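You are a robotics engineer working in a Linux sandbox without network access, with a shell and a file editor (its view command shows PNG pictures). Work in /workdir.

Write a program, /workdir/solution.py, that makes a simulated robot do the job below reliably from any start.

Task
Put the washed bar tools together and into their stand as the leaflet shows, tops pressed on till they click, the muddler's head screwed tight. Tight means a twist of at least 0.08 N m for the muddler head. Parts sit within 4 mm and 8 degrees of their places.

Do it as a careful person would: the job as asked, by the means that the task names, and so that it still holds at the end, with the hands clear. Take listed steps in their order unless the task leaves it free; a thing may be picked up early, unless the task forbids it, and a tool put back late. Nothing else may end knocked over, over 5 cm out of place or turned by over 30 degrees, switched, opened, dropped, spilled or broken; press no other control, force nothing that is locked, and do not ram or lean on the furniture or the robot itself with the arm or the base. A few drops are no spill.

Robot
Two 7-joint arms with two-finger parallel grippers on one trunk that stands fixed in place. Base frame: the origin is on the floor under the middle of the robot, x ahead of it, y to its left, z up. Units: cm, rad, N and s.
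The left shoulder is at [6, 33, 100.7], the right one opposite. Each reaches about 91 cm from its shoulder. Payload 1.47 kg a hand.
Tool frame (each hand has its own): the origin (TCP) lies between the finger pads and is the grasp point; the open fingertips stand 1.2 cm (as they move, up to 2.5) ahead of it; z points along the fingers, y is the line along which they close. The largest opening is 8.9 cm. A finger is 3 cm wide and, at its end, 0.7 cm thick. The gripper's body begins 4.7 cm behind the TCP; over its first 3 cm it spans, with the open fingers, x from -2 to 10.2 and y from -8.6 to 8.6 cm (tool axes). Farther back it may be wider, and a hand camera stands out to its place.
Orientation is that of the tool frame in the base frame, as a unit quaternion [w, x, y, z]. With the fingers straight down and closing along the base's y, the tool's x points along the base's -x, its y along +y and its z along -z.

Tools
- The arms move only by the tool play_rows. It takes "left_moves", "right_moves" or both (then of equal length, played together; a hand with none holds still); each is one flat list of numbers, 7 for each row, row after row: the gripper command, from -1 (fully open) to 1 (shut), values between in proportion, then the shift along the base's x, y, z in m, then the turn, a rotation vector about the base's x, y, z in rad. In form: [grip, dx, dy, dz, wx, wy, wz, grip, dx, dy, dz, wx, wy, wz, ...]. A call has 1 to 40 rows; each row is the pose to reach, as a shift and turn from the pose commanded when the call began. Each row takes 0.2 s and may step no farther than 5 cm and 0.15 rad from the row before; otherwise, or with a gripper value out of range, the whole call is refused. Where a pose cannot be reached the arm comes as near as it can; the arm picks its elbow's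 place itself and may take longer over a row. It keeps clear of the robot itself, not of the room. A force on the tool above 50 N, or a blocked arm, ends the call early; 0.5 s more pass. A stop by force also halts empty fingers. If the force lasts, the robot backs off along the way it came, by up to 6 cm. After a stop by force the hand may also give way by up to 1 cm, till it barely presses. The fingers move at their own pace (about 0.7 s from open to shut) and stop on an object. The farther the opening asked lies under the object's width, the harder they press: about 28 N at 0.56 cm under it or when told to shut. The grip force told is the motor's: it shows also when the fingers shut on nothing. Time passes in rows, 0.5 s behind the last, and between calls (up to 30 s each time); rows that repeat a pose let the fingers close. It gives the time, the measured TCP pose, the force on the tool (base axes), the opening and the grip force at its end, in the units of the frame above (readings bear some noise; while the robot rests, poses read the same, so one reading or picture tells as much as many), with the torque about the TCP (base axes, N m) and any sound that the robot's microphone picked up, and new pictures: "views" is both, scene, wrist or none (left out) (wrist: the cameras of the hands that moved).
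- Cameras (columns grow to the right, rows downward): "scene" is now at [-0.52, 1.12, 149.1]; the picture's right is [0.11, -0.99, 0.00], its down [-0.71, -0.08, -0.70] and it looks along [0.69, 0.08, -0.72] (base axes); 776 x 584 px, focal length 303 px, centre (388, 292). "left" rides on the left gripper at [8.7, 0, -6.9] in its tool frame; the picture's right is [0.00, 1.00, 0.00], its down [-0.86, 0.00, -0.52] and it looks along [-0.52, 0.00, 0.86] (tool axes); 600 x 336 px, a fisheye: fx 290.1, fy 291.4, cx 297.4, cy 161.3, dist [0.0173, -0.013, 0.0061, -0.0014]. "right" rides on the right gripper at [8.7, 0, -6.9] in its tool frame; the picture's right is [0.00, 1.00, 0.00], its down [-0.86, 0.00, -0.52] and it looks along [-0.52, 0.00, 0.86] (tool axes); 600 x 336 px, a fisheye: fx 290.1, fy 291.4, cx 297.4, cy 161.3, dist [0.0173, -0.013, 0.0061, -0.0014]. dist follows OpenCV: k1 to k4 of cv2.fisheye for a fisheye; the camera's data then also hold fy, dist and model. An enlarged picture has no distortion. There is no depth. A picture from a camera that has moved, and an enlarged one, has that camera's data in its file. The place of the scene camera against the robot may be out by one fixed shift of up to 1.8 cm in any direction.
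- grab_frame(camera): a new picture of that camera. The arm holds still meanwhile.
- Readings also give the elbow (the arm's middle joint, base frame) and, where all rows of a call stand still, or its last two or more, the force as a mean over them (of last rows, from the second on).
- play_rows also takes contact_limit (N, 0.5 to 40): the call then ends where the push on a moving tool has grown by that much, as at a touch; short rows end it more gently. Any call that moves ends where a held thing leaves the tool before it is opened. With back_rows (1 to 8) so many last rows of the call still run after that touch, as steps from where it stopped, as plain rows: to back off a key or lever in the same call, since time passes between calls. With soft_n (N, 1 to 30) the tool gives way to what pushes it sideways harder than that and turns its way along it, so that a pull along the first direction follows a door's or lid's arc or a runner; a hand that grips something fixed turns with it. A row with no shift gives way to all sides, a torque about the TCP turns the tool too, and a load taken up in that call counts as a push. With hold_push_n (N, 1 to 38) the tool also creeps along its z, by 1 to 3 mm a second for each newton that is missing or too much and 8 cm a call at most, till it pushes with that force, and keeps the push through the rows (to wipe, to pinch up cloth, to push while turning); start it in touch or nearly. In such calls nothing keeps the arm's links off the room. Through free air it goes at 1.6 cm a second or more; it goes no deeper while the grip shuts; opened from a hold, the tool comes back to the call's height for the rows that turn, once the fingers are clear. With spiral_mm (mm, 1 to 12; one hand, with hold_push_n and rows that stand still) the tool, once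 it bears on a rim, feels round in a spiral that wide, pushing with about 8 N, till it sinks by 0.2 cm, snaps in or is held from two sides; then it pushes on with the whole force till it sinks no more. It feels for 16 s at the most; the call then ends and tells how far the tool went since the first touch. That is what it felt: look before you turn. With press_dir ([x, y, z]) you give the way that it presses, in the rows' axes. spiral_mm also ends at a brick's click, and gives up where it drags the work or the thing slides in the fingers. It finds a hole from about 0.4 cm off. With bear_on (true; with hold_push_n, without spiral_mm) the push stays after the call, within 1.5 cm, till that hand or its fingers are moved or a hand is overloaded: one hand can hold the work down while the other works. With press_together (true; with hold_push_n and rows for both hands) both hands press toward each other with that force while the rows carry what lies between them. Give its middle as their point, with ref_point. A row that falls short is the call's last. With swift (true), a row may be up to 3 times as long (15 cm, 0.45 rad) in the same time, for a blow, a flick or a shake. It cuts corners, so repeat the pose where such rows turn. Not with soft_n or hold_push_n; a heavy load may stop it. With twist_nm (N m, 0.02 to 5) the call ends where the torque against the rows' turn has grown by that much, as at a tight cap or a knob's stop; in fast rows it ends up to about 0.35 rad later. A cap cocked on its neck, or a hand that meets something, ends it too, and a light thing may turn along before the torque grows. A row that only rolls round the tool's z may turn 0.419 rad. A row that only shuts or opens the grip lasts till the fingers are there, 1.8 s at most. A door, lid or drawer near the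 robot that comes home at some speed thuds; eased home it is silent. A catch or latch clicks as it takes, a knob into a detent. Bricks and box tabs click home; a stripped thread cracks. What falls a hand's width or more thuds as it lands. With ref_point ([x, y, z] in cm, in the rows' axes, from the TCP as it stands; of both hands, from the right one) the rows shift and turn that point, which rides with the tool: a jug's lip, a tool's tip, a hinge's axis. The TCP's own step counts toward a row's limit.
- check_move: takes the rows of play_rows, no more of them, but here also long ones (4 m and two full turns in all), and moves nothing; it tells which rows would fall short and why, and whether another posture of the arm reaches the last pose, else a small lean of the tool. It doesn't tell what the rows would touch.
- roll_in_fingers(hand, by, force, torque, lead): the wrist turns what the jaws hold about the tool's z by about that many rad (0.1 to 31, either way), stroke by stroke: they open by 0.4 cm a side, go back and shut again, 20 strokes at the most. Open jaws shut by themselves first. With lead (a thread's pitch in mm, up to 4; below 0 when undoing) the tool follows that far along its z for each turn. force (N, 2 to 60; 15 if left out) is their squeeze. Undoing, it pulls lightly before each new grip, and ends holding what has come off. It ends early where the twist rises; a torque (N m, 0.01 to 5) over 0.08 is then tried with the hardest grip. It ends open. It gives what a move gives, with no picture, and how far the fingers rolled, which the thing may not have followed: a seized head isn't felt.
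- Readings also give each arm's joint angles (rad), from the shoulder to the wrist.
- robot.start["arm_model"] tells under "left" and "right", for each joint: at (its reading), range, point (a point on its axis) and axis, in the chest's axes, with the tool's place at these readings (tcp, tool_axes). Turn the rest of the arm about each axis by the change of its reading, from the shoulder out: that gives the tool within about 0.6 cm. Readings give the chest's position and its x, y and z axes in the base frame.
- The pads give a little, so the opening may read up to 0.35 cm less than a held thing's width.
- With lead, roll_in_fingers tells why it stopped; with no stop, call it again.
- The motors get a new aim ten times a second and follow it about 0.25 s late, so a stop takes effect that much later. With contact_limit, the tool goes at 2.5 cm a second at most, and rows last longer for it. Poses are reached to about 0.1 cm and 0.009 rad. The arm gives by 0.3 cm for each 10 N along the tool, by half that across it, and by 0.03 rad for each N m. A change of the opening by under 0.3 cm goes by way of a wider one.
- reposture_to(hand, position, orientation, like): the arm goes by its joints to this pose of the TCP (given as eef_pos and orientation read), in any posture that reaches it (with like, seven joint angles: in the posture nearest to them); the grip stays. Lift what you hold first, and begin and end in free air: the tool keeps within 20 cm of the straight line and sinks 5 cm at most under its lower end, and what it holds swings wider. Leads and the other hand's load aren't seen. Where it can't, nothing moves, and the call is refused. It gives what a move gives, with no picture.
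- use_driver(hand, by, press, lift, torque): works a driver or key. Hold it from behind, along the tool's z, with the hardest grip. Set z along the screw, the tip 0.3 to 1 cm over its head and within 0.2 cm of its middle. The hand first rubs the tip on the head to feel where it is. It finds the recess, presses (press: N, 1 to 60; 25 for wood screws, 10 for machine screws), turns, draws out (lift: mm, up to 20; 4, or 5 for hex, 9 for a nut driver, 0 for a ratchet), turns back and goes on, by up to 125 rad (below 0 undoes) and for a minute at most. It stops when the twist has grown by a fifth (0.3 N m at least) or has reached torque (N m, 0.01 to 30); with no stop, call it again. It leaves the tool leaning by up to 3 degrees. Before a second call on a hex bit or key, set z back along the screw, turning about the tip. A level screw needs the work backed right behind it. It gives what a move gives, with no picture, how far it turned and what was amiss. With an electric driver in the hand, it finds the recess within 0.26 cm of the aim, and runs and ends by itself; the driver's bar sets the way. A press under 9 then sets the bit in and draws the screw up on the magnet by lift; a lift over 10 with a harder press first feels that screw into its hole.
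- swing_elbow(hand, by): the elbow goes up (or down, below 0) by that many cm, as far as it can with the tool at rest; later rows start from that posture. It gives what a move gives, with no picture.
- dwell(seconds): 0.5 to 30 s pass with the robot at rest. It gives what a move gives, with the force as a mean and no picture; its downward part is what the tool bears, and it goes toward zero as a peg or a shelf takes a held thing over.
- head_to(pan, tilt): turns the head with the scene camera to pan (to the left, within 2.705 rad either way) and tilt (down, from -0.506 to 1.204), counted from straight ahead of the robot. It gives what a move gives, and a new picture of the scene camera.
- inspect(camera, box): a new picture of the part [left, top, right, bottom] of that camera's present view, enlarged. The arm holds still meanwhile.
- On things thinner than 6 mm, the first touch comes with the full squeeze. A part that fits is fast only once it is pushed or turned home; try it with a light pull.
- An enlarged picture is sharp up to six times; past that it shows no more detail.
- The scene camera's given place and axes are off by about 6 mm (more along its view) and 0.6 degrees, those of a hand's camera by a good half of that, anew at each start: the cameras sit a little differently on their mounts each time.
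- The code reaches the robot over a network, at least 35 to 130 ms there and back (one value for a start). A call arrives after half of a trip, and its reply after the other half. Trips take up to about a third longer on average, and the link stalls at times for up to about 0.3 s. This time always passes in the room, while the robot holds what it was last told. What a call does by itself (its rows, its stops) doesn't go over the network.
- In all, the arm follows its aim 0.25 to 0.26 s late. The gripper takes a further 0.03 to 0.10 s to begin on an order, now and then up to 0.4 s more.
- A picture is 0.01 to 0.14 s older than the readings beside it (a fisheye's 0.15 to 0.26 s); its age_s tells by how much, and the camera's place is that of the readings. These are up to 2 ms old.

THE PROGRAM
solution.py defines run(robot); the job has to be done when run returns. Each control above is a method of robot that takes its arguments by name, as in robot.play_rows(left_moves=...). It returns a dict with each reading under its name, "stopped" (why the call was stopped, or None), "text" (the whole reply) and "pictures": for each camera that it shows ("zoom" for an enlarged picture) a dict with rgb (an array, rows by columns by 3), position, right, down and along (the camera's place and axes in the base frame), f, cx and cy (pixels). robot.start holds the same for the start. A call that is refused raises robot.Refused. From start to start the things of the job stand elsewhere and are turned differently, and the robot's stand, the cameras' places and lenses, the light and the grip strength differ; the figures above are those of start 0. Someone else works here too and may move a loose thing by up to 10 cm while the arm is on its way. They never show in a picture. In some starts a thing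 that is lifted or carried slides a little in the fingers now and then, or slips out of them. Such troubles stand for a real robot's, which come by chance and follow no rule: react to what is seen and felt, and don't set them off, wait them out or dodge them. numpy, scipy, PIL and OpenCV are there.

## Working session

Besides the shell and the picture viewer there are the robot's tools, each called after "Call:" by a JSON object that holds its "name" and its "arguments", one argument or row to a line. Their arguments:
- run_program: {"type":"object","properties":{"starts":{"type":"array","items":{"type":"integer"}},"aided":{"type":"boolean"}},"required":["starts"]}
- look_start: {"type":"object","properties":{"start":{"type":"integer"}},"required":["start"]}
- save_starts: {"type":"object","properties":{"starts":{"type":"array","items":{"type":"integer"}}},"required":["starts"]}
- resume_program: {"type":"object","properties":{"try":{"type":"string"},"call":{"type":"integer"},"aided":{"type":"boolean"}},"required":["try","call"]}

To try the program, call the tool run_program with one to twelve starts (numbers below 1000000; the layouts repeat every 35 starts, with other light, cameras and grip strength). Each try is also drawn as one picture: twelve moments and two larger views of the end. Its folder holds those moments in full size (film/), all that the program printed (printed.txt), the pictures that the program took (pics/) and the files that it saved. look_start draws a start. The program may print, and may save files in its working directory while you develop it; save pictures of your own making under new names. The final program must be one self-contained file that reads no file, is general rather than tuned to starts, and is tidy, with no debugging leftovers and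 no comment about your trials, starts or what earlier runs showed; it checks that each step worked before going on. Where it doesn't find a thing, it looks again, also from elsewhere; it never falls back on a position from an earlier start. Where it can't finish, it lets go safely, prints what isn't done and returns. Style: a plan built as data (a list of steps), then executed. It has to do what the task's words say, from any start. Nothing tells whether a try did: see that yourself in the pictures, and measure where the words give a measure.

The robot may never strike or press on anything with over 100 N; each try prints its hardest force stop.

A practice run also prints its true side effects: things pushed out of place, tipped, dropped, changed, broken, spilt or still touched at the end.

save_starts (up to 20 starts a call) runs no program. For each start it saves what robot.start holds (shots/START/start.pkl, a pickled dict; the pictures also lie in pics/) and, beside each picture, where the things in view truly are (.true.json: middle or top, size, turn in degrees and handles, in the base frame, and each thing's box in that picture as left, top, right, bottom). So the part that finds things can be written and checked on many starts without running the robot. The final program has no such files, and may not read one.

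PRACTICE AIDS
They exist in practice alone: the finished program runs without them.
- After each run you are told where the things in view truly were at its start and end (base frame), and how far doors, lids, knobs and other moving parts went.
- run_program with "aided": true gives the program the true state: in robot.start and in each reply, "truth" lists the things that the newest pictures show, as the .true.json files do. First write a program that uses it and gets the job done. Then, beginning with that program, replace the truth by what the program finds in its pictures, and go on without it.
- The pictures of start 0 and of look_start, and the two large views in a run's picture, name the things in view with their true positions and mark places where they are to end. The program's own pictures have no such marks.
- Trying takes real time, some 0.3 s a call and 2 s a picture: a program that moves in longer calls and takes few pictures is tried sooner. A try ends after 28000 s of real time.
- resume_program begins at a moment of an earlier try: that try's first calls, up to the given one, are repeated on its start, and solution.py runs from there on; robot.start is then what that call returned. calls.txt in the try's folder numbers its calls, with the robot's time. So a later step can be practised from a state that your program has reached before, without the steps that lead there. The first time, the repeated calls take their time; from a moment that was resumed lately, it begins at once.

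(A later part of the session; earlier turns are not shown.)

```bash
cd /workdir/dev; cat src/p3_shapes.py src/p4_vision.py
```

```text
# --------------------------------------------------------------------------
# The shapes of the things
# --------------------------------------------------------------------------

COUNTER = 80.0
HOLE_DEPTH = 3.2


def circle(radius, step):
    """Unit vectors round the z axis, about step apart at this radius."""
    a = np.linspace(0, 2 * np.pi, int(2 * np.pi * radius / step) + 6, endpoint=False)
    return np.c_[np.cos(a), np.sin(a), np.zeros_like(a)]


# Bounds on log(red / green), log(blue / green) and log(brightness / the picture's median).
COLOURS = {
    'brass': ((0.1, 0.7), (-2.6, -0.6), (-1.6, 9)), 'yellow': ((0.05, 0.45), (-9, -1.25), (-1, 9)),
    'wood': ((0.28, 0.75), (-1.4, -0.5), (-1.5, 0.5)), 'dark wood': ((0.2, 0.9), (-1.1, -0.12), (-9, -0.25)),
    'red glass': ((0.28, 2.0), (-1.3, 0.0), (-9, 0.3)), 'red': ((0.65, 9), (-0.7, 0.2), (-1.2, 9)),
    'cream': ((-0.05, 0.35), (-0.75, 0.05), (-1, 9)), 'white': ((-0.08, 0.25), (-0.55, 0.1), (-0.6, 9)),
    'steel': ((-0.12, 0.24), (-0.55, 0.12), (-1.3, 9)), 'green': ((-9, 0.05), (-9, -0.45), (-9, 9)),
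    'black': ((-0.3, 0.4), (-0.6, 0.3), (-9, -0.8)),
}


class Turned:
    """A turned part: its profile (height, radius) from the foot up, the corners (by number) or other circles
    that show all round, and its colours as (from height, to height, name). It may have a blade on its end, or a
    hollow: the height of its open end, and the height and radius of a circle that shows through that end alone.
    """

    def __init__(self, profile, rings=(), colours=(), blade=None, hollow=None):
        self.z, self.r = np.array([(profile[0][0], 0), *profile, (profile[-1][0], 0)], float).T
        self.z += 1e-5 * np.arange(len(self.z))
        self.rings, self.colours, self.blade = rings, colours, blade
        self.hollow = hollow and Hollow(*hollow, self.r.max() - 0.25)
        self.normals = unit(np.c_[np.diff(self.z), -np.diff(self.r)])
        self.skin, self.skin_normals = self._surface(0.45 if self.r.max() < 4 else 0.9)
        self.length, self.radius = self.skin[:, 2].max(), max(self.r.max(), self.skin[:, 1].max())
        self.centre, self.bound = self.length / 2 * UP, np.hypot(self.length / 2, self.radius)

    def radius_at(self, z):
        return np.interp(z, self.z[1:-1], self.r[1:-1], left=0, right=0)

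    def sag(self, axes):
        """How far the lowest point lies under the middle, for each direction of the axis."""
        return (norm(axes[:, :2])[:, None] * self.r - axes[:, 2:] * (self.z - self.length / 2)).max(1)

    def depth(self, points):
        """How far each point lies inside."""
        return self.radius_at(points[:, 2]) - norm(points[:, :2])

    def _surface(self, step):
        points, normals = [self.z[-1] * UP[None]], [UP[None]]
        for z0, z1, r0, r1, (out, up) in zip(self.z, self.z[1:], self.r, self.r[1:], self.normals):
            for t in np.linspace(0, 1, int(np.hypot(z1 - z0, r1 - r0) / step) + 1, endpoint=False):
                r = r0 + t * (r1 - r0)
                c = circle(r, step)
                points.append(r * c + (z0 + t * (z1 - z0)) * UP)
                normals.append(out * c + up * UP)
        if self.blade:
            points.append(self.blade.outward(self.blade.disc.skin))
            normals.append(unit(self.blade.disc.skin_normals @ self.blade.axes.T))
        return np.vstack(points), np.vstack(normals)

    def patches(self, eye):
        """For each band of colour, some points on it that face the eye."""
        facing = self.skin[(unit(eye - self.skin) * self.skin_normals).sum(1) > 0.35]
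        for low, high, colour in self.colours:
            points = facing[(facing[:, 2] > low) & (facing[:, 2] < high)]
            yield colour, points[np.linspace(0, len(points) - 1, min(len(points), 24)).astype(int)]

    def edges(self, eye, step):
        """Points on the edges that show from the eye, and the edges' directions."""
        points, tangents = [], []
        reach, facing = np.hypot(eye[0], eye[1]) + 1e-9, np.arctan2(eye[1], eye[0])
        for z0, z1, r0, r1, (out, up) in zip(self.z, self.z[1:], self.r, self.r[1:], self.normals):
            cosine = (r0 - up * (eye[2] - z0) / out) / reach if out > 0.01 else 2
            if abs(cosine) < 1:
                n = int(np.hypot(z1 - z0, r1 - r0) / step) + 1
                t = (np.arange(n)[:, None] + 0.5) / n
                for a in (facing + np.arccos(cosine), facing - np.arccos(cosine)):
                    c = np.array([np.cos(a), np.sin(a), 0])
                    a0, a1 = r0 * c + z0 * UP, r1 * c + z1 * UP
                    points.append(a0 + t * (a1 - a0))
                    tangents.append(np.tile(unit(a1 - a0), (n, 1)))
        corners = list(zip(self.z[1:-1], self.r[1:-1]))
        for i, (z, r) in enumerate(corners + [ring for ring in self.rings if isinstance(ring, tuple)]):
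            c = circle(r, step)
            if i < len(corners) and i not in self.rings:
                front = [out * (c @ eye - r) + up * (eye[2] - z) > 0 for out, up in self.normals[i:i + 2]]
                c = c[front[0] != front[1]]
            points.append(r * c + z * UP)
            tangents.append(np.c_[-c[:, 1], c[:, 0], c[:, 2]])
        points, tangents = np.vstack(points), np.vstack(tangents)
        shown = ~self.hides(points, eye, -0.04)
        points, tangents = [points[shown]], [tangents[shown]]
        if self.blade:
            rim, along = self.blade.disc.edges(self.blade.inward(eye), step)
            points.append(self.blade.outward(rim))
            tangents.append(along @ self.blade.axes.T)
        return np.vstack(points), np.vstack(tangents)

    def hides(self, points, eye, margin=0.0):
        """Which points have this part between them and the eye."""
        way = unit(eye - points) + 1e-9
        t = (self.z[1:-1] - points[:, 2:]) / way[:, 2:]
        crossings = points[:, None, :2] + t[..., None] * way[:, None, :2]
        hidden = ((t > 0.1) & (norm(crossings) < self.r[1:-1] + margin)).any(1)
        t = -(points[:, :2] * way[:, :2]).sum(1) / (way[:, :2] ** 2).sum(1)
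        nearest = points + np.maximum(t, 0.2)[:, None] * way
        radius = self.radius_at(nearest[:, 2])
        hidden |= (radius > 0) & (norm(nearest[:, :2]) < radius + margin)
        if self.blade:
            hidden |= self.blade.disc.hides(self.blade.inward(points), self.blade.inward(eye), margin)
        return hidden


class Hollow(namedtuple('Hollow', 'end height radius mouth')):
    def edges(self, eye, step):
        c, part_way = circle(self.radius, step), (self.end - self.height) / (eye[2] - self.height + 1e-9)
        c = c[(norm(self.radius * c + part_way * level(eye - self.radius * c)) < self.mouth) & (0 < part_way < 1)]
        return self.radius * c + self.height * UP, np.cross(UP, c)


class Blade:
    """A disc or lens, narrowed by a factor, that faces along a part's x with its middle at a height."""

    def __init__(self, disc, narrowing, height):
        self.disc = disc
        self.axes = np.array([[0, 0, 1], [narrowing, 0, 0], [0, 1, 0]], float)
        self.origin = np.array([-disc.length / 2, 0, height])

    def outward(self, points):
        return points @ self.axes.T + self.origin

    def inward(self, points):
        return (points - self.origin) @ np.linalg.inv(self.axes).T


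def lens(half_thickness, radius):
    return Turned([(half_thickness * (np.sin(a) - np.sin(-1.35)), radius * np.cos(a))
                   for a in np.linspace(-1.35, 1.35, 9)])


Hole = namedtuple('Hole', 'x y radius')


class Block:
    """A block with holes in its top; the origin lies in the top, x points away from the robot."""

    def __init__(self, low, high, height, holes):
        self.low, self.high, self.height = np.array(low), np.array(high), height
        self.holes = {name: Hole(*hole) for name, hole in holes.items()}
        self.solid = Boxes([box([*low, -height], [*high, 0])])
        self.skin = self.solid.skin
        self.centre, self.bound = self.solid.centres[0], norm(self.solid.halves[0])

    def seat(self, name, depth):
        """The point that lies this deep in the hole of this name."""
        hole = self.holes[name]
        return np.array([hole.x, hole.y, -depth])

    def depth(self, points):
        """How far each point lies inside."""
        off_holes = [np.maximum(norm(points[:, :2] - [hole.x, hole.y]) - hole.radius, -HOLE_DEPTH - points[:, 2])
                     for hole in self.holes.values()]
        return np.min([-self.solid.distance(points), *off_holes], 0)

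    def patches(self, eye):
        return ()

    def edges(self, eye, step):
        points, tangents = [], []
        for hole in self.holes.values():
            c = circle(hole.radius, step)
            points.append(hole.radius * c + [hole.x, hole.y, 0])
            tangents.append(np.c_[-c[:, 1], c[:, 0], c[:, 2]])
        (x0, y0), (x1, y1) = self.low, self.high
        corners = np.array([[x0, y0, 0], [x1, y0, 0], [x1, y1, 0], [x0, y1, 0]])
        for a, b in zip(corners, np.roll(corners, 1, 0)):
            t = np.linspace(0.02, 0.98, int(norm(b - a) / step / 2))[:, None]
            points.append(a + t * (b - a))
            tangents.append(np.tile(unit(b - a), (len(t), 1)))
        return np.vstack(points), np.vstack(tangents)

    def hides(self, points, eye, margin=0.0):
        return self.solid.hides(points, eye, -0.03)


SYRUP = [(0, 2.5), (10.7, 2.5), (13.3, 1.25), (15.3, 1.25)]
SHAPES = {
    'stand': Block((-8.2, -14.6), (7.8, 11.0), height=4.0, holes={
        'body': (3.4, 7.2, 2.6), 'julep': (6, 0, 0.66), 'stirrer 1': (6, -6.8, 0.5), 'stirrer 2': (6, -12.2, 0.5),
        'bottle': (0, 0, 2.0), 'handle': (0, -6.4, 1.2), 'reamer': (0, -12.2, 0.95),
        'large thimble': (-5.2, 8.2, 1.8), 'small thimble': (-5.8, 3.0, 1.4), 'pick 1': (-6.2, -2.0, 0.265),
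        'pick 2': (-6.2, -5.6, 0.265), 'pick 3': (-6.2, -9.2, 0.265), 'pick 4': (-6.2, -12.8, 0.265)}),
    'rack': Block((-23.7, -5.5), (1.75, 5.5), height=3.8, holes={
        'julep': (0, 0, 0.66), 'stirrer 1': (-6.05, 3.5, 0.5), 'stirrer 2': (-6.05, -3.5, 0.5),
        'pick 1': (-16.9, 3.5, 0.265), 'pick 2': (-16.9, -3.5, 0.265), 'pick 3': (-11.5, 3.5, 0.265),
        'pick 4': (-11.5, -3.5, 0.265), 'pourer': (-22.0, 3.5, 0.68), 'spare': (-22.0, -3.5, 0.9)}),
    'body': Turned([(0, 2.27), (9.8, 2.83)], [1], [(1, 9.5, 'brass')]),
    'top': Turned([(0, 2.36), (0.65, 2.4), (0.7, 2.8), (1.5, 2.85), (2.3, 2.65), (3.0, 2.35), (3.7, 1.27),
                   (4.95, 1.27), (5.1, 1.12)], [8], [(1, 5.2, 'brass')]),
    'cap': Turned([(0, 1.57), (2.0, 1.57), (2.1, 1.44)], [2, (0, 1.38)], [(0.3, 2.2, 'brass')], hollow=(0, 1.5, 1.38)),
    'bottle': Turned([(0, 1.9), (5.7, 1.9), (6.8, 1.68), (7.85, 1.05), (9.6, 1.05)], [1, 4, (3.3, 1.9), (9.6, 0.66)],
                     [(0.3, 3.1, 'red glass'), (3.5, 5.5, 'cream'), (5.9, 9.5, 'red glass')]),
    'pourer': Turned([(0, 0.43), (0.2, 0.55), (1.3, 0.55), (1.3, 1.02), (2.3, 1.02), (2.3, 0.38), (4.5, 0.2)], [4, 6],
                     [(1.4, 4.6, 'steel')]),
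    'handle': Turned([(0, 1.1), (12.33, 1.1), (12.43, 1.05), (12.43, 0.38), (13.7, 0.38), (13.8, 0.31)], [2, 5],
                     [(0.5, 12, 'dark wood')]),
    'head': Turned([(0, 1.35), (2.3, 1.35), (2.6, 1.12)], [1], [(0.3, 2.7, 'white')], hollow=(0, 0.01, 0.42)),
    'reamer': Turned([(0, 0.83), (8, 0.83), (8, 1.62), (9.2, 1.62), (11.3, 1.05), (12.6, 0.2)], [],
                     [(0.5, 7.5, 'wood'), (8.2, 12.4, 'yellow')]),
    'large thimble': Turned([(0, 1.55), (0.15, 1.7), (6.6, 1.7)], [2], [(0.5, 6.5, 'steel')], hollow=(6.6, 0.4, 1.6)),
    'small thimble': Turned([(0, 1.15), (0.15, 1.3), (5.4, 1.3)], [2], [(0.5, 5.3, 'steel')], hollow=(5.4, 0.4, 1.2)),
    'pick': Turned([(0, 0.1), (0.5, 0.17), (7.65, 0.17), (7.65, 0.59), (8.65, 0.59), (9, 0.24)], [4, 5],
                   [(7.9, 9.1, 'red')]),
    'stirrer': Turned([(0, 0.4), (4.1, 0.4), (4.5, 0.27), (15.2, 0.27)], [], [(0.5, 18.5, 'brass')],
                      Blade(lens(0.25, 1.8), 0.6, 16.9)),
    'julep': Turned([(0, 0.42), (0.15, 0.57), (8.4, 0.57), (9, 0.35)], [], [(0.5, 8.5, 'black')],
                    Blade(Turned([(0, 2.48), (0.2, 2.48)], [0, 1]), 1, 11.5)),
    'red syrup': Turned(SYRUP, [(5.3, 2.5), (9.1, 2.5)], [(0.3, 4.5, 'red glass'), (9.5, 12.5, 'red glass')]),
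    'green syrup': Turned(SYRUP, [(5.3, 2.5), (9.1, 2.5)], [(0.3, 4.5, 'green'), (9.5, 12.5, 'green')]),
    'carafe': Turned([(0, 5.15), (3, 5.45), (11.1, 3.55), (11.1, 5.1), (11.6, 5.1), (11.6, 1.95), (18.75, 5.7)],
                     [4, 6], [(12, 18.7, 'cream')]),
    'kettle': Turned([(0, 8.8), (2, 8.8), (2, 8.1), (21.3, 5.9), (23.8, 2)], [1, 3], [(0.2, 1.9, 'black')]),
    'cup': Turned([(0, 3), (2.5, 4.7), (6.45, 5.5)], [2]),
}


class Thing:
    """A named thing and where it is believed to be (None while that is unknown).

    A faint thing is one that was missed in a picture although it had not moved. One that is astray may lie at any
    tilt. A block's pose follows the close views of the hand that works at it; its anchor is where the head sees it.
    """

    def __init__(self, name, pose=None):
        self.name, self.pose, self.last_pose, self.anchor = name, pose, None, None
        self.faint, self.astray, self.searches = False, False, 0
        self.kind = name.rstrip(' 1234')
        self.shape = SHAPES[self.kind]

    @property
    def middle(self):
        return self.pose.apply(self.shape.centre)

    def cloud(self):
        return self.pose.apply(self.shape.skin)

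    def lose(self, astray=False):
        self.last_pose, self.pose, self.astray, self.searches = self.pose, None, astray, 0

    def on_counter(self):
        return isinstance(self.shape, Turned) and self.cloud()[:, 2].min() < COUNTER + 0.3

# --------------------------------------------------------------------------
# Pictures, and fitting shapes to them
# --------------------------------------------------------------------------

Match = namedtuple('Match', 'view points normals targets')
Fit = namedtuple('Fit', 'pose score')


def nudge(x):
    """The small motion of six numbers: a shift and a rotation vector."""
    return Pose(x[:3], turn(x[3:]))


def sample(image, uv):
    flat = uv.reshape(-1, 2).astype(np.float32)
    rows = -(-len(flat) // 1000) or 1
    grid = np.resize(flat, (rows, 1000, 2)) if len(flat) else np.zeros((1, 1000, 2), np.float32)
    values = cv2.remap(image, grid, None, cv2.INTER_LINEAR, borderMode=cv2.BORDER_REPLICATE)
    return values.reshape(rows * 1000, -1)[:len(flat)].reshape(*uv.shape[:-1], -1 if len(flat) else 3)


class Camera:
    """A camera, and the correction to its stated place."""

    def __init__(self, name, doubt):
        self.name = name
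        self.doubt = np.array([doubt] * 3 + [0.012] * 3)
        self.mount = Pose()


class View:
    """A picture, where it was taken from, and the robot's parts that may stand in it, as (pose, boxes, margin)."""

    def __init__(self, picture, camera, limbs):
        self.camera, self.limbs = camera, limbs
< truncated lines 294-358 >
...int8), self.size), np.ones((25, 25)))

    def changes(self, earlier):
        """Where the picture differs from an earlier one of the same view."""
        low, high = (spread(earlier.image, np.ones((3, 3))) for spread in (cv2.erode, cv2.dilate))
        changed = np.uint8(norm(cv2.GaussianBlur(self.image - np.clip(self.image, low, high), (0, 0), 1)) > 0.04)
        _, labels, stats, _ = cv2.connectedComponentsWithStats(changed)
        return cv2.dilate(changed & (stats[labels, cv2.CC_STAT_AREA] > 25), np.ones((7, 7)))

    def mark_unexplained(self, things, solid=False):
        """Take the things' edges, or all that the turned ones cover, out of what is novel."""
        for thing in things:
            uv = self.outline(thing.shape, thing.pose, [other for other in things if other is not thing], 2)[1]
            for u, v in uv:
                cv2.circle(self.novel, (round(u), round(v)), round(0.12 / self.pixel_size(thing.middle)) + 1, 0, -1)
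            if solid and len(uv) and isinstance(thing.shape, Turned):
                cv2.fillConvexPoly(self.novel, cv2.convexHull(uv.round().astype(np.int32)), 0)

    def tint(self, colour):
        """Where the picture has this colour."""
        if colour not in self._tint:
            logs = np.log(cv2.GaussianBlur(self.rgb.astype(np.float32), (0, 0), 0.8) + 4)
            red, green, blue = logs.transpose(2, 0, 1)
            values = (red - green, blue - green, logs.max(2) - np.log(np.median(self.rgb[::4, ::4]) + 4))
            within = [(value > low) & (value < high) for value, (low, high) in zip(values, COLOURS[colour])]
            self._tint[colour] = np.all(within, 0).astype(np.uint8)
        return self._tint[colour]

    def colour_votes(self, shape, pose, others=(), shifts=np.zeros((1, 3))):
        """For each shift of the pose, which of the shape's points in view have the colour they should."""
        votes = [np.zeros((len(shifts), 0))]
        for colour, local in shape.patches(pose.local(self.pose.p)):
            points = pose.apply(local)
            points = points[self.clear(points, others)]
            if len(points):
                votes.append(sample(self.tint(colour), self.project(points + shifts[:, None]))[..., 0])
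        return np.hstack(votes)

    def outline(self, shape, pose, others=(), spacing=3.0):
        """Points on a shape's edges that show here (shape's frame), their pixels and normals."""
        step = max(spacing * self.pixel_size(pose.p), 0.05)
        local, tangents = shape.edges(pose.local(self.pose.p), step)
        points = pose.apply(local)
        uv = self.project(points)
        along = self.project(points + step * tangents @ pose.R.T) - uv
        keep = self.clear(points, others) & (norm(along) > 0.2 * spacing)
        return local[keep], uv[keep], unit(along[keep])[:, ::-1] * [1, -1]

    def support(self, shape, pose, others=(), blur=0.6):
        """How well each point of a shape's outline is borne out, from -1 to 1."""
        _, uv, normals = self.outline(shape, pose, others)
        return (sample(self.grain(blur), uv)[:, :2] * doubled(normals)).sum(1)

    def match(self, shape, pose, reach, others=()):
        """Pair the points of a shape's outline with edges in the picture within reach (cm)."""
        local, uv, normals = self.outline(shape, pose, others)
        width = max(reach / self.pixel_size(pose.p), 1.5)
        offsets = np.arange(-np.ceil(width) - 1, np.ceil(width) + 1.1, 0.5)
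        across = uv[:, None] + offsets[:, None] * normals[:, None]
        sideways = (normals[:, ::-1] * [1, -1])[:, None]
        colours = sum(sample(self.image, across + s * sideways) for s in (-1.2, 0, 1.2)) / 3
        slope = norm(np.gradient(colours, 0.5, axis=1))
        before, here, after = slope[:, :-2], slope[:, 1:-1], slope[:, 2:]
        merit = here / (here + 0.04) * np.exp(-0.7 * (offsets[1:-1] / width) ** 2)
        merit *= (here >= before) & (here >= after) & (here > 0.012)
        at = (np.arange(len(uv)), merit.argmax(1))
        fine = (before[at] - after[at]) / (before[at] + after[at] - 2 * here[at] - 1e-9) / 4
        targets = (uv * normals).sum(1) + offsets[1:-1][at[1]] + fine
        found = merit[at] > 0
        return Match(self, local[found], normals[found], targets[found])


def doubled(normals):
    x, y = normals[..., 0], normals[..., 1]
    return np.stack([x * x - y * y, 2 * x * y], -1)


def misfit(match, pose, camera_pose=None):
    uv = match.view.project(pose.apply(match.points), camera_pose)
    return (uv * match.normals).sum(1) - match.targets


def settle(residuals, x, doubt):
    """Robust least squares (pixels); doubt is each unknown's prior spread about 0, and 0 fixes it."""
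    x, free = x.copy(), np.flatnonzero(doubt)
    r = residuals(x)
    if len(r) < 8:
        return x
    J = np.column_stack([(residuals(x + 1e-4 * np.eye(len(x))[i]) - r) / 1e-4 for i in free])
    step, stiffness = np.zeros(len(free)), (3.0 / doubt[free]) ** 2
    for _ in range(6):
        e = r + J @ step
        weights = 1 / (1 + (e / max(1.5 * np.median(np.abs(e)), 0.4)) ** 2) ** 1.5
        step = -np.linalg.solve((J.T * weights) @ J + np.diag(stiffness), (J.T * weights) @ r + stiffness * x[free])
    x[free] += step
    return x


def colour_factor(votes):
    return np.minimum(1, 0.2 + 1.2 * (votes.sum(1) + 2) / (votes.shape[1] + 3))


def likeness(shape, pose, views, others=()):
    """How well the views bear out a shape's edges, up to 1; few points in view count for little.

    Colours count only on the counter, as shiny parts take on the colour of the wood or fingers round them.
    """
    values = [view.support(shape, pose, others) for view in views]
    weights = np.array([len(v) / (len(v) + 30) for v in values])
    edges = sum(w * v.mean() for w, v in zip(weights, values) if len(v)) / max(weights.sum(), 0.5)
    if pose.apply(shape.skin)[:, 2].min() > COUNTER + 0.3:
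        return edges
    return edges * colour_factor(np.hstack([view.colour_votes(shape, pose, others) for view in views]))[0]


def fit(shape, pose, views, doubt, reaches=(0.4, 0.25, 0.12, 0.06), others=(), frame=None):
    """Move a shape till its edges lie on those in the views.

    doubt gives the freedom along and about (rad) the axes of frame, by default the base's at the shape's foot.
    """
    frame = frame or Pose(pose.p)
    rest, x, doubt = frame.inverse() @ pose, np.zeros(6), np.array(doubt, float)
    for reach in reaches:
        matches = [view.match(shape, frame @ nudge(x) @ rest, reach, others) for view in views]
        x = settle(lambda v: np.concatenate([misfit(m, frame @ nudge(v) @ rest) for m in matches]), x, doubt)
    pose = frame @ nudge(x) @ rest
    return Fit(pose, likeness(shape, pose, views, others))


def best_of(fits):
    return max(fits, key=lambda found: found.score, default=Fit(None, -1))


def register(view, block, others):
    """Turn a view by a hair so that the block shows where it is known to be."""
    x, doubt = np.zeros(6), np.array([0, 0, 0, 0.004, 0.004, 0])
    for reach in (0.2, 0.1):
        match, uncorrected = view.match(block.shape, block.pose, reach, others), view.stated @ view.camera.mount
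        x = settle(lambda v: misfit(match, block.pose, uncorrected @ nudge(v)), x, doubt)
        view.correction = nudge(x)


def scan(view, shape, pose, shifts, others=(), blur=1.5, spacing=5.0):
    """The support for a shape at pose plus each of the shifts, which should be small against its distance."""
    local, _, normals = view.outline(shape, pose, others, spacing)
    if len(local) < 10:
        return np.zeros(len(shifts))
    uv = view.project(pose.apply(local) + shifts[:, None])
    votes = (sample(view.grain(blur), uv) * doubled(normals)).sum(2) * view.inside(uv)
    return votes.sum(1) / (len(local) + 8) * colour_factor(view.colour_votes(shape, pose, others, shifts))


def square(half, step):
    """Level shifts that fill a square."""
    a = np.arange(-half + step / 2, half, step)
    return np.array([(x, y, 0) for x in a for y in a])


def distinct(poses, count):
    """The first few of the poses that differ from each other."""
    kept = []
    for pose in poses:
        if len(kept) < count and all(norm(pose.p - other.p) > 0.6 or pose.axis @ other.axis < 0.9 for other in kept):
            kept.append(pose)
    return kept


def proposals(shape, poses, half, views, others, count):
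    """The most likely places of a shape, each within half of one of the poses."""
    found = []
    for view in views:
        for pose in poses:
            middle = pose.apply(shape.centre)
            if view.inside(view.project(middle), -20):
                size = view.pixel_size(middle)
                step = max(0.3, 2 * size)
                shifts = square(half, step)
                scores = scan(view, shape, pose, shifts, others, blur=round(min(step / size / 2, 3)), spacing=6)
                found.append((scores.max(), pose + shifts[scores.argmax()]))
    return distinct([pose for _, pose in sorted(found, key=lambda f: -f[0])], count)


def calibrate(things, views, reaches, others=()):
    """Find together where the blocks stand and how the cameras sit on their mounts."""
    cameras = list({view.camera.name: view.camera for view in views}.values())
    starts = [thing.pose for thing in things] + [camera.mount for camera in cameras]
    doubt = np.concatenate([[2, 2, 0, 0, 0, 0.1]] * len(things) + [camera.doubt for camera in cameras])

    def put(x):
        poses = [start @ nudge(part) for start, part in zip(starts, x.reshape(-1, 6))]
        for thing, pose in zip(things, poses):
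            thing.pose = pose
        for camera, pose in zip(cameras, poses[len(things):]):
            camera.mount = pose

    def residuals(x):
        put(x)
        return np.concatenate([misfit(match, thing.pose) for thing, match in matches])

    x = np.zeros(len(doubt))
    for reach in reaches:
        matches = []
        for thing, view in itertools.product(things, views):
            pose = thing.pose
            if reach > 0.3:
                shifts = square(reach, 0.1)
                pose = pose + shifts[scan(view, thing.shape, pose, shifts, others, spacing=8).argmax()]
            matches.append((thing, view.match(thing.shape, pose, min(reach, 0.25), others)))
        x = settle(residuals, x, doubt)
        put(x)


# --------------------------------------------------------------------------
# Finding a part that lies at any tilt
# --------------------------------------------------------------------------

def pose_along(shape, middle, axis):
    """The pose of a part with this middle and axis, its x as far up as it goes."""
    across = unit(np.cross(axis, UP + [1e-4, 0, 0]))
    return Pose(middle - shape.length / 2 * axis, np.column_stack([np.cross(across, axis), across, axis]))


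def end_for_end(shape, pose):
    return pose @ Pose(shape.length * UP, about_y(180))


@functools.cache
def sketches(shape, count=40, step=0.02):
    """A part's outline as seen at every ten degrees from its axis: points, and the piece that each stands for."""
    points, pieces = [], []
    for angle in range(5, 180, 10):
        outline, tangents = shape.edges(shape.centre + about_y(angle) @ (50 * UP), step)
        picks = np.linspace(0, len(outline) - 1, count).astype(int)
        points.append(outline[picks] - shape.centre)
        pieces.append(tangents[picks] * step * len(outline) / count)
    return np.array(points), np.array(pieces)


def sketch_support(view, shape, middles, axes, blur):
    """For many poses at once, how much of a part's outline (cm) the novel edges of a view bear out."""
    to_eye = unit(view.pose.p - middles)
    across = unit(np.cross(axes, to_eye))
    frames = np.stack([np.cross(across, axes), across, axes], 1)
    angles = np.degrees(np.arccos(0.9999 * (to_eye * axes).sum(1))).astype(int) // 10
    points, pieces = (table[angles] @ frames for table in sketches(shape))
    uv = view.project(middles[:, None] + points)
    along = view.project(middles[:, None] + points + pieces) - uv
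    grain = view.grain(int(np.clip(blur / view.pixel_size(middles.mean(0)), 1, 6))) * view.novel[..., None]
    votes = -(sample(grain, uv) * doubled(unit(along))).sum(2) * view.inside(uv)
    return ((votes - 0.15) * norm(along)).sum(1) * view.pixel_size(middles)


def sow(view, shape, rng, count):
    """Middles and axes of a part that has one flank on a novel edge of the view and its lowest point on a support."""
    grain = view.grain(2).reshape(-1, 2)
    chances = view.novel.ravel() * norm(grain).astype(float) ** 2 + 1e-12
    pixels = rng.choice(len(grain), count, p=chances / chances.sum())
    uv, angles = np.c_[np.divmod(pixels, view.size[0])[::-1]], np.arctan2(*grain[pixels].T[::-1]) / 2
    rays = view.rays(uv)
    normals = unit(np.cross(rays, view.rays(uv + np.c_[-np.sin(angles), np.cos(angles)])))
    flat = unit(np.cross(normals, UP))
    slopes = np.where(rng.random(count) < 0.6, rng.choice(6, count) % 4 * np.pi / 2, rng.uniform(0, 2 * np.pi, count))
    axes = np.cos(slopes)[:, None] * flat + np.sin(slopes)[:, None] * np.cross(normals, flat)
    heights, sides = rng.uniform(0, shape.length, (count, 1)), rng.choice([-1, 1], (count, 1))
    offsets = (heights - shape.length / 2) * axes + sides * shape.radius_at(heights) * normals
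    z = COUNTER + rng.choice([0, 0, 0.7, 3.9], count) + shape.sag(axes) + offsets[:, 2]
    return view.pose.p + rays * (z[:, None] - view.pose.p[2]) / rays[:, 2:] - offsets, axes


def tumbled_poses(shape, views, lead, count):
    """The most likely poses of a part, grown from the novel edges of the lead view."""
    def support(middles, axes, blur):
        off_supports = np.maximum(0, np.abs(middles[:, 2] - shape.sag(axes) - COUNTER - 2) - 2.1)
        return sum(sketch_support(view, shape, middles, axes, blur) - 5 * off_supports for view in views)

    if lead.novel.sum() < 30:
        return []
    rng = np.random.default_rng(0)
    batches = [sow(lead, shape, rng, 3000) for _ in range(10)]
    best = np.concatenate([support(*batch, 0.3) for batch in batches]).argsort()[-150:]
    middles, axes = (np.vstack(part)[best] for part in zip(*batches))
    for spread in np.geomspace(0.5, 0.08, 10):
        noise = spread * rng.normal(size=(len(middles), 20, 8)) * (np.arange(20) > 1)[:, None]
        slides = noise[..., 6:7] * axes[:, None] + noise[..., 7:] * unit(middles - lead.pose.p)[:, None]
        tried_middles = middles[:, None] + 0.4 * noise[..., :3] + 2 * slides
        tried_axes = unit(axes[:, None] + noise[..., 3:6] / shape.bound)
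        tried_axes[:, 1] *= -1
        scores = support(tried_middles.reshape(-1, 3), tried_axes.reshape(-1, 3), 0.1 + spread / 2).reshape(-1, 20)
        at = np.arange(len(middles)), scores.argmax(1)
        middles, axes = tried_middles[at], tried_axes[at]
    return distinct([pose_along(shape, middles[i], axes[i]) for i in np.argsort(-scores[at])], count)
```

```bash
cd /workdir/dev; sed -n 30,105p src/p4_vision.py; cat src/p5_world.py
```

```text
class View:
    """A picture, where it was taken from, and the robot's parts that may stand in it, as (pose, boxes, margin)."""

    def __init__(self, picture, camera, limbs):
        self.camera, self.limbs = camera, limbs
        u, _, vt = np.linalg.svd(np.column_stack([picture['right'], picture['down'], picture['along']]))
        self.stated = Pose(picture['position'], u @ vt)
        self.f = np.array([picture['f'], picture.get('fy', picture['f'])])
        self.centre = np.array([picture['cx'], picture['cy']]) - 0.5
        self.fisheye = picture['dist'] if picture.get('model') == 'fisheye' else None
        self.size = np.array(picture['rgb'].shape[1::-1])
        self.rgb = np.asarray(picture['rgb'])
        self.image = cv2.GaussianBlur(np.sqrt(self.rgb / self.rgb.mean() + 0.02).astype(np.float32), (0, 0), 0.8)
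        self.correction, self.novel = Pose(), np.ones(self.rgb.shape[:2], np.uint8)
        self._grain, self._tint = {}, {}

    @property
    def pose(self):
        return self.stated @ self.camera.mount @ self.correction

    def project(self, points, pose=None):
        q = (pose or self.pose).local(points)
        if self.fisheye is None:
            return self.centre + self.f * q[..., :2] / np.maximum(q[..., 2:], 1e-3)
        r = norm(q[..., :2]) + 1e-9
        a = np.arctan2(r, q[..., 2])
        bent = a * np.polyval([*self.fisheye[::-1], 1], a * a)
        return self.centre + self.f * q[..., :2] * (bent / r)[..., None]

    def rays(self, uv):
        """The ways that pixels of an enlarged picture look."""
        return unit(np.c_[(uv - self.centre) / self.f, np.ones(len(uv))] @ self.pose.R.T)

    def inside(self, uv, border=2):
        return ((uv > border) & (uv < self.size - 1 - border)).all(-1)

    def pixel_size(self, point):
        return norm(point - self.pose.p) / self.f[0]

    def clear(self, points, others):
        """Which points lie in the picture with no limb or other thing in front of them."""
        eye = self.pose.p
        shown = self.inside(self.project(points))
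        for pose, boxes, margin in self.limbs:
            if shown.any():
                shown[shown] = ~boxes.hides(pose.local(points[shown]), pose.local(eye), margin)
        if not shown.any():
            return shown
        middle = points[shown].mean(0)
        way, spread = unit(middle - eye), norm(points[shown] - middle).max()
        for other in others:
            if shown.any() and norm(np.cross(other.middle - eye, way)) < other.shape.bound + spread:
                shown[shown] = ~other.shape.hides(other.pose.local(points[shown]), other.pose.local(eye), 0.05)
        return shown

    def grain(self, blur):
        """The way edges run at each pixel, as a vector of twice their angle; short where they are faint."""
        if blur not in self._grain:
            gx, gy = (cv2.Sobel(self.image, cv2.CV_32F, *d, scale=1 / 8) for d in ((1, 0), (0, 1)))
            xx, yy, xy = (cv2.GaussianBlur(a.sum(2), (0, 0), blur) for a in (gx * gx, gy * gy, gx * gy))
            self._grain[blur] = np.dstack([xx - yy, 2 * xy]) / (xx + yy + 0.02 ** 2)[..., None]
        return self._grain[blur]

    def open_counter(self, low, high):
        """Where an enlarged picture looks past the robot onto a rectangle of the counter."""
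        uv = np.mgrid[3:self.size[1]:6, 3:self.size[0]:6][::-1].transpose(1, 2, 0)
        rays, eye = self.rays(uv.reshape(-1, 2)), self.pose.p
        points = eye + rays * (COUNTER - eye[2]) / np.minimum(rays[:, 2:], -0.1)
        shown = self.clear(points, ()) & ((points[:, :2] > low) & (points[:, :2] < high)).all(1)
        return cv2.erode(cv2.resize(shown.reshape(uv.shape[:2]).astype(np.uint8), self.size), np.ones((25, 25)))

    def changes(self, earlier):
        """Where the picture differs from an earlier one of the same view."""
        low, high = (spread(earlier.image, np.ones((3, 3))) for spread in (cv2.erode, cv2.dilate))


# --------------------------------------------------------------------------
# Keeping track of where things are
# --------------------------------------------------------------------------

LOOSE = ('body', 'top', 'cap', 'bottle', 'handle', 'head', 'reamer', 'large thimble', 'small thimble')
RACKED = ('stirrer 1', 'stirrer 2', 'julep', 'pourer', 'pick 1', 'pick 2', 'pick 3', 'pick 4')
# Other things that may stand near, with the corners of the part of the counter to search, from the stand.
LEFT, BACK, RIGHT = ((-22, 20), (20, 55)), ((10, -30), (36, 35)), ((-22, -68), (22, -38))
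BYSTANDERS = {'red syrup': LEFT, 'green syrup': LEFT, 'carafe': BACK, 'kettle': BACK, 'cup 1': RIGHT, 'cup 2': RIGHT}
# Parts that go on other parts: the host, the height of the part's foot on it, and how deep the two overlap.
MOUNTS = {'top': ('body', 8.9, 0.9), 'cap': ('top', 3.7, 1.45), 'pourer': ('bottle', 8.3, 1.3),
          'head': ('handle', 12.9, 0.9)}
WORK_AREA = (np.array([-22.0, -44.0]), np.array([22.0, 44.0]))
SLENDER = ('pick', 'stirrer', 'julep')
SURE, GOOD, LIKELY, DOUBTFUL = 0.72, 0.65, 0.5, 0.33


class Goal(namedtuple('Goal', 'base point depth axes', defaults=[None])):
    """Where a part's foot is to rest: a point of its base, that deep under the rim; with no base, in the open."""

    @property
    def pose(self):
        if not self.base:
            return Pose(self.point, self.axes)
        return Pose(self.base.pose.apply(self.point), about_z(self.base.pose.yaw))

    @property
    def host(self):
        return self.base if self.base and isinstance(self.base.shape, Turned) else None


class Eyes:
    """The three cameras."""

    def __init__(self, link, hands):
        self.link, self.hands = link, {hand.name: hand for hand in hands}
        self.cameras = {'scene': Camera('scene', 1.5), **{name: Camera(name, 0.4) for name in self.hands}}
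        self.plain = {name: self._view(name, picture) for name, picture in link.readings['pictures'].items()}
        self.on_tool = {name: hand.pose.inverse() @ self.plain[name].stated for name, hand in self.hands.items()}

    def _view(self, name, picture):
        limbs = [(hand.pose, gripper(hand.gap), 0.03 if hand.name == name else 0.3) for hand in self.hands.values()]
        limbs += [(Pose(), hand.arm.limbs(hand.joints), 1.0) for hand in self.hands.values() if hand.name != name]
        return View(picture, self.cameras[name], limbs)

    def turn_head(self, pan, tilt):
        self.plain['scene'] = self._view('scene', self.link.call('head_to', pan=pan, tilt=tilt)['pictures']['scene'])
        return self.plain['scene']

    def steady(self):
        self.link.call('dwell', seconds=0.5)

    def whole(self, name):
        return self._view(name, self.link.call('grab_frame', camera=name)['pictures'][name])

    def part(self, name, frame):
        reply = self.link.call('inspect', camera=name, box=[int(x) for x in frame])
        return self._view(name, reply['pictures']['zoom'])

    def frame(self, name, points):
        """The part of a camera's present view that takes in the points."""
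        plain = self.plain[name]
        place = self.hands[name].pose @ self.on_tool[name] if name in self.hands else plain.stated
        uv = np.clip(plain.project(points, place @ plain.camera.mount), 0, plain.size)
        size = np.clip(np.ptp(uv, axis=0) + 10, 120, plain.size)
        corner = np.clip((uv.min(0) + uv.max(0) - size) / 2, 0, plain.size - size)
        return (*corner, *(corner + size))

    def zoom(self, name, points):
        return self.part(name, self.frame(name, points))

    def aim_at(self, hand, point, heading, pitch, height):
        """The tool pose at this height from which the hand's camera sees the point above the fingers."""
        camera = Pose(R=attitude(heading, pitch)) @ self.on_tool[hand.name]
        ray = camera.R @ [0, -0.15, 1]
        return Pose(point + ray * (height + camera.p[2] - point[2]) / ray[2] - camera.p, attitude(heading, pitch))


def corners(low, high):
    return np.array(list(itertools.product(*zip(low, high))), float)


def around(point, reach):
    return point + corners([-reach] * 3, [reach] * 3)


def lattice(low, high, step):
    """The middles of level square tiles that cover a rectangle."""
    counts = np.maximum(1, np.ceil((high - low) / step))
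    xs, ys = ((a + b) / 2 + step * (np.arange(n) - (n - 1) / 2) for a, b, n in zip(low, high, counts))
    return [np.array([x, y]) for x in xs for y in ys]


class World:
    """All things, and how they are found and followed in the pictures."""

    def __init__(self, hands):
        self.hands = hands
        self.things = {name: Thing(name) for name in ('stand', 'rack', *LOOSE, *RACKED, *BYSTANDERS)}
        self.stand, self.rack = self['stand'], self['rack']

    def __getitem__(self, name):
        return self.things[name]

    def known(self, *but):
        return [thing for thing in self.things.values() if thing.pose and thing not in but]

    def missing(self):
        """The things of the job that are not found, and any other that was seen before and has gone."""
        return [thing for thing in self.things.values()
                if not thing.pose and (thing.name not in BYSTANDERS or thing.last_pose)]

    def area(self, margin=0.0):
        return self.stand.pose.p[:2] + WORK_AREA[0] - margin, self.stand.pose.p[:2] + WORK_AREA[1] + margin

    def goal(self, thing):
        """Where a part is to end."""
        if thing.name in MOUNTS:
            host, height, depth = MOUNTS[thing.name]
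            return Goal(self[host], height * UP, depth)
        return Goal(self.stand, self.stand.shape.seat(thing.name, HOLE_DEPTH), HOLE_DEPTH)

    def rack_seat(self, thing):
        depth = MOUNTS[thing.name][2] if thing.name in MOUNTS else HOLE_DEPTH
        return Goal(self.rack, self.rack.shape.seat(thing.name, depth), depth)

    def homes(self, thing):
        """The seats in which a part may be found."""
        goals = [self.goal(thing)] if thing.name in LOOSE + RACKED else []
        goals += [self.rack_seat(thing)] if thing.name in RACKED else []
        return [goal for goal in goals if goal.base.pose]

    def in_place(self, thing):
        goal = self.goal(thing)
        if not (thing.pose and goal.base.pose) or (goal.host and not self.in_place(goal.host)):
            return False
        off = thing.pose.p - goal.pose.p
        return (norm(level(off)) < 0.35 and -0.7 < off[2] < 0.35 and thing.pose.tilt < 7
                and (not thing.shape.blade or abs(wrapped(thing.pose.yaw - goal.pose.yaw, 180)) < 7))

    def sunk(self, thing):
        """How far a thing must rise to come out of whatever it stands in."""
        cloud = thing.cloud()
        foot = cloud[cloud[:, 2].argmin()]
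        rims = [other.cloud()[:, 2].max() for other in self.known(thing) if (
            other.shape.solid.distance(other.pose.local(foot[None]))[0] < 0 if isinstance(other.shape, Block)
            else other.pose.p[2] < foot[2] - 1 and norm(level(thing.middle - other.middle)) < other.shape.radius)]
        return max(0, max(rims, default=0) - foot[2])

    def refit(self, thing, views, pose=None, reaches=(0.35, 0.2, 0.1, 0.06)):
        """Fit a thing that rests at about this pose, with the freedom that its support leaves it."""
        pose, others, slender = pose or thing.pose, self.known(thing), thing.kind in SLENDER
        if isinstance(thing.shape, Block):
            doubt = (1, 1, 0, 0, 0, 0.1)
        elif pose.tilt > 12:
            doubt = (1, 1, 0, 0, 0, 0.2)
        elif pose.p[2] < COUNTER + 0.3:
            doubt = (1, 1, 0, 0, 0, 0)
        elif slender:
            doubt = (0.1, 0.1, 0, 0.05, 0.05, 0.3 if thing.shape.blade else 0)
        else:
            doubt = (0.15, 0.15, 0, 0.01, 0.01, 0)
        best = fit(thing.shape, pose, views, doubt, reaches, others)
        if slender and pose.tilt < 12 and best.score < GOOD:
            pivot = pose.apply(HOLE_DEPTH / 2 * UP)
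            upright = Pose(pivot - HOLE_DEPTH / 2 * UP, about_z(pose.yaw))
            leaning = [upright.turned(turn(0.07 * way), pivot) for way in circle(0.7, 1)]
            best = best_of([best, *(fit(thing.shape, start, views, doubt, reaches, others) for start in leaning)])
        return best

    def move_block(self, block, pose):
        """Note a block's new pose; what stands in it goes along."""
        held, change = [hand.load for hand in self.hands], pose @ block.pose.inverse()
        riders = [thing for thing in self.known(block, *held) if not thing.on_counter()
                  and block.shape.solid.distance(block.pose.local(thing.pose.at_height(COUNTER + 1).p[None]))[0] < 0]
        for thing in (block, *riders):
            thing.pose = change @ thing.pose

    def follow_block(self, block, view):
        """Refit a block in a close view."""
        others, shifts = self.known(block), square(0.6, 0.05)
        scores = scan(view, block.shape, block.anchor, shifts, others, spacing=6) - 0.6 * norm(shifts) ** 2
        found = fit(block.shape, block.anchor + shifts[scores.argmax()], [view], (0.2, 0.2, 0, 0, 0, 0), (0.1, 0.06),
                    others)
        self.move_block(block, found.pose if found.score > LIKELY else block.anchor)

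    def track_block(self, block, views):
        """Follow a block in the head's views, even if it has been moved far."""
        self.move_block(block, block.anchor)
        found = self.refit(block, views)
        pose = found.pose if found.score > LIKELY else self.find_block(block, views, *self.area())
        if pose and norm(pose.apply(block.shape.skin) - block.cloud()).max() > 0.3:
            block.anchor, block.faint = pose, False
            self.move_block(block, pose)

    def refit_load(self, hand, views):
        """Find how the load sits in the fingers, where it may have slid or swung."""
        thing, tool = hand.load, hand.pose
        pose = tool @ hand.hold
        across = unit(np.cross(tool.R[:, 1], pose.axis))
        frame = Pose(hand.pinch(pose), np.column_stack([across, np.cross(pose.axis, across), pose.axis]))

        def attempt(slide, swing, play=0.5):
            start = frame @ Pose(slide * UP, about_y(swing)) @ frame.inverse() @ pose
            doubt = (0.5, 0.1, play, 0.03, 0.2 if thing.kind in SLENDER else 0.4 * play + 0.01,
                     0.4 if thing.shape.blade else 0)
            return fit(thing.shape, start, views, doubt, (0.3, 0.15, 0.08, 0.05), self.known(thing), frame)

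        unmoved, best = attempt(0, 0, play=0.01), attempt(0, 0)
        if unmoved.score < SURE:
            best = best_of(attempt(*start) for start in itertools.product((0.4, 0, -0.4, -0.8, -1.2, -1.7), fan(5, 1)))
        if best.score < LIKELY:
            starts = [*itertools.product((0, -0.6, -1.2), fan(6, 4)[3:]), *itertools.product((-2.3, -3, -3.7), fan(8, 1))]
            best = best_of([best, *(attempt(*start) for start in starts)])
        if best.score < unmoved.score + 0.04:
            best = unmoved
        if best.score > DOUBTFUL:
            hand.hold, thing.pose = tool.inverse() @ best.pose, best.pose

    def shows(self, thing, view):
        """Whether enough of a thing is in view to tell if it is there."""
        others = self.known(thing)
        blocks = [other for other in others if isinstance(other.shape, Block)]
        edges = thing.pose.apply(thing.shape.edges(thing.pose.local(view.pose.p), 0.4)[0])
        above_holes = np.all([block.shape.solid.distance(block.pose.local(edges)) > 0 for block in blocks], 0)
        seen = view.clear(edges[above_holes], others)
        return len(seen) and seen.mean() > 0.55 and len(view.outline(thing.shape, thing.pose, others)[0]) > 25

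    def check(self, things, views):
        """Follow those of the things that should show in the views; returns the ones that are not there."""
        gone = []
        for thing in things:
            telling = [view for view in views if not thing.faint and self.shows(thing, view)]
            if telling and max(likeness(thing.shape, thing.pose, [v], self.known(thing)) for v in telling) < DOUBTFUL:
                best = best_of(self.refit(thing, [view]) for view in telling)
                if best.score < DOUBTFUL:
                    gone.append(thing)
                elif best.score > LIKELY and thing.on_counter():
                    thing.pose = best.pose
        return gone

    def on_counter(self):
        held = [hand.load for hand in self.hands]
        return [thing for thing in self.known(*held) if thing.on_counter()]

    def collides(self, thing, pose):
        """Whether a thing cannot be at this pose for another that is there."""
        cloud, middle = pose.apply(thing.shape.skin), pose.apply(thing.shape.centre)
        others = [other for other in self.known(thing) if not any(
            MOUNTS.get(a.name, [None])[0] == b.name for a, b in ((thing, other), (other, thing)))]
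        return any(norm(middle - other.middle) < 1.5 or 'thimble' not in other.name
                   and (other.shape.depth(other.pose.local(cloud)) > 0.3).mean() > 0.03 for other in others)

    def assign(self, guesses, views):
        """Give things their places, surest first, and near ones before far ones. guesses is a list of (thing, pose)."""
        fits = []
        for thing, pose in guesses:
            pose, score = self.refit(thing, views, pose, (0.4, 0.2, 0.1))
            moved = norm(pose.p - thing.last_pose.p) if thing.last_pose else np.nan
            fits.append((score - 0.2 * (moved > 20), moved < 0.6, thing, pose))
        for score, stayed, thing, pose in sorted(fits, key=lambda f: -f[0]):
            enough = DOUBTFUL if stayed or (thing.name in BYSTANDERS and not thing.last_pose) else LIKELY
            if not thing.pose and score > enough and not self.collides(thing, pose):
                thing.pose, thing.faint = pose, stayed

    def search_area(self, thing):
        """The corners of the part of the counter where a missing thing may be."""
        low, high = self.area()
        if not thing.last_pose:
            return low, high
        near = thing.last_pose.p[:2] - 14, thing.last_pose.p[:2] + 14
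        return near if thing.name in BYSTANDERS else (np.minimum(low, near[0]), np.maximum(high, near[1]))

    def standing_guesses(self, thing, views, low, high):
        """Where within a rectangle a thing may stand on the counter, as judged from each view."""
        guesses = []
        for view in views:
            close = view.camera.name != 'scene'
            tile = 4 if close else max(7, 2 * thing.shape.radius)
            poses = [Pose([*xy, COUNTER]) for xy in lattice(low, high, tile)
                     if not close or norm(xy - view.pose.p[:2]) < 15]
            guesses += proposals(thing.shape, poses, tile / 2, [view], self.known(), 1 if close else 2)
        if thing.last_pose:
            guesses += proposals(thing.shape, [Pose(thing.last_pose.at_height(COUNTER).p)], 2, views, self.known(), 1)
        return [(thing, pose) for pose in guesses]

    def find_block(self, block, views, low, high):
        """The pose of a block within a rectangle, or None."""
        poses = [Pose([*xy, COUNTER + block.shape.height], about_z(yaw))
                 for xy in lattice(low, high, 10) for yaw in fan(3, 5)]
        best = best_of(self.refit(block, views, pose, (0.8, 0.4, 0.2))
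                       for pose in proposals(block.shape, poses, 5, views, self.known(block), 3))
        return best.pose if best.score > 0.4 else None

    def suspect_points(self, thing, views):
        """Where a fallen part may lie, and within what distance: by what is new in the head's views, or as it was."""
        shape, last, found = thing.shape, thing.last_pose.p, []
        for view in views:
            view.mark_unexplained(self.known(), solid=True)
            for pose in tumbled_poses(shape, [view], view, 3):
                middle, eye = pose.apply(shape.centre), view.pose.p
                point = eye + (middle - eye) * (COUNTER + 2.5 - eye[2]) / (middle[2] - eye[2])
                support = sketch_support(view, shape, middle[None], pose.axis[None], 0.12)[0]
                found.append((support / (1 + (norm(level(point - last)) / 35) ** 2), point))
        points = []
        for _, point in sorted(found, key=lambda f: -f[0])[:4]:
            if all(norm(point - other) > 4 for other in points):
                points.append(point)
        return [(point, 3.5) for point in points] + [(level(last) + (COUNTER + 2.5) * UP, 11)]

    def fit_fallen(self, thing, head, close, point):
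        """The best fit near a point of a part that may lie at any tilt."""
        shape, others = thing.shape, self.known(thing)
        head = max(head, key=lambda view: -norm(view.project(point) - view.centre))
        for view in close:
            view.mark_unexplained(others)
        views = [head, *close]
        starts = [pose for lead in views[:2] for pose in tumbled_poses(shape, views, lead, 4)]
        starts = [spun(pose, spin) for pose in distinct(starts, 6) for spin in range(0, 180 if shape.blade else 1, 45)]
        starts += [thing.last_pose, *(goal.pose for goal in self.homes(thing))]
        starts += [pose for _, pose in self.standing_guesses(thing, views[:2], point[:2] - 10, point[:2] + 10)]

        def attempt(pose):
            found = fit(shape, pose, views, (1, 1, 1, 0.2, 0.2, 0.3 if shape.blade else 0), (0.3, 0.15, 0.08), others,
                        pose @ Pose(shape.centre))
            possible = (found.pose.apply(shape.skin)[:, 2].min() > COUNTER - 0.5 and not self.collides(thing, found.pose)
                        and sum(len(view.outline(shape, found.pose, others)[0]) > 25 for view in close) > 1)
            return found if possible else Fit(pose, -1)

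        best = best_of(attempt(pose) for pose in starts if norm(level(pose.p - point)) < 16)
        if best.score < DOUBTFUL:
            return best
        twin = attempt(end_for_end(shape, best.pose))
        if norm(best.pose.apply(shape.centre) - thing.last_pose.apply(shape.centre)) < 2:
            twin = twin._replace(score=twin.score + 0.05 * (twin.pose.axis @ thing.last_pose.axis))
        pose, score = self.refit(thing, views, self.at_rest(thing, best_of([best, twin]).pose), (0.15, 0.08))
        return Fit(end_for_end(shape, pose) if self.reversed(thing, pose, close) else pose, score)

    def reversed(self, thing, pose, views):
        """Whether the views show the hollow of a part that has been out of sight to be at its other end."""
        if not (thing.shape.hollow and thing.last_pose):
            return False
        as_is, turned = (sum((view.support(thing.shape.hollow, p, self.known(thing)) - 0.3).sum() for view in views)
                         for p in (pose, end_for_end(thing.shape, pose)))
        return turned > as_is + 6

    def at_rest(self, thing, pose):
        """The pose, moved onto the seat or surface that it all but rests on."""
        shape, middle = thing.shape, pose.apply(thing.shape.centre)
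        for home in self.homes(thing):
            if pose.tilt < 8 and norm(home.pose.p - pose.p) < 0.5:
                return Pose(home.pose.p, about_z(pose.yaw))
        if thing.name in LOOSE and abs(pose.axis[2]) > 0.99:
            pose = pose_along(shape, middle, np.sign(pose.axis[2]) * UP)
        floors = np.array([COUNTER, *(block.pose.p[2] - z for block in (self.stand, self.rack) for z in (0, HOLE_DEPTH))])
        gaps = floors - pose.apply(shape.skin)[:, 2].min()
        gap = gaps[np.abs(gaps).argmin()] if abs(gaps[0]) > 0.45 else gaps[0]
        return pose + gap * UP if abs(gap) < 0.5 else pose
```

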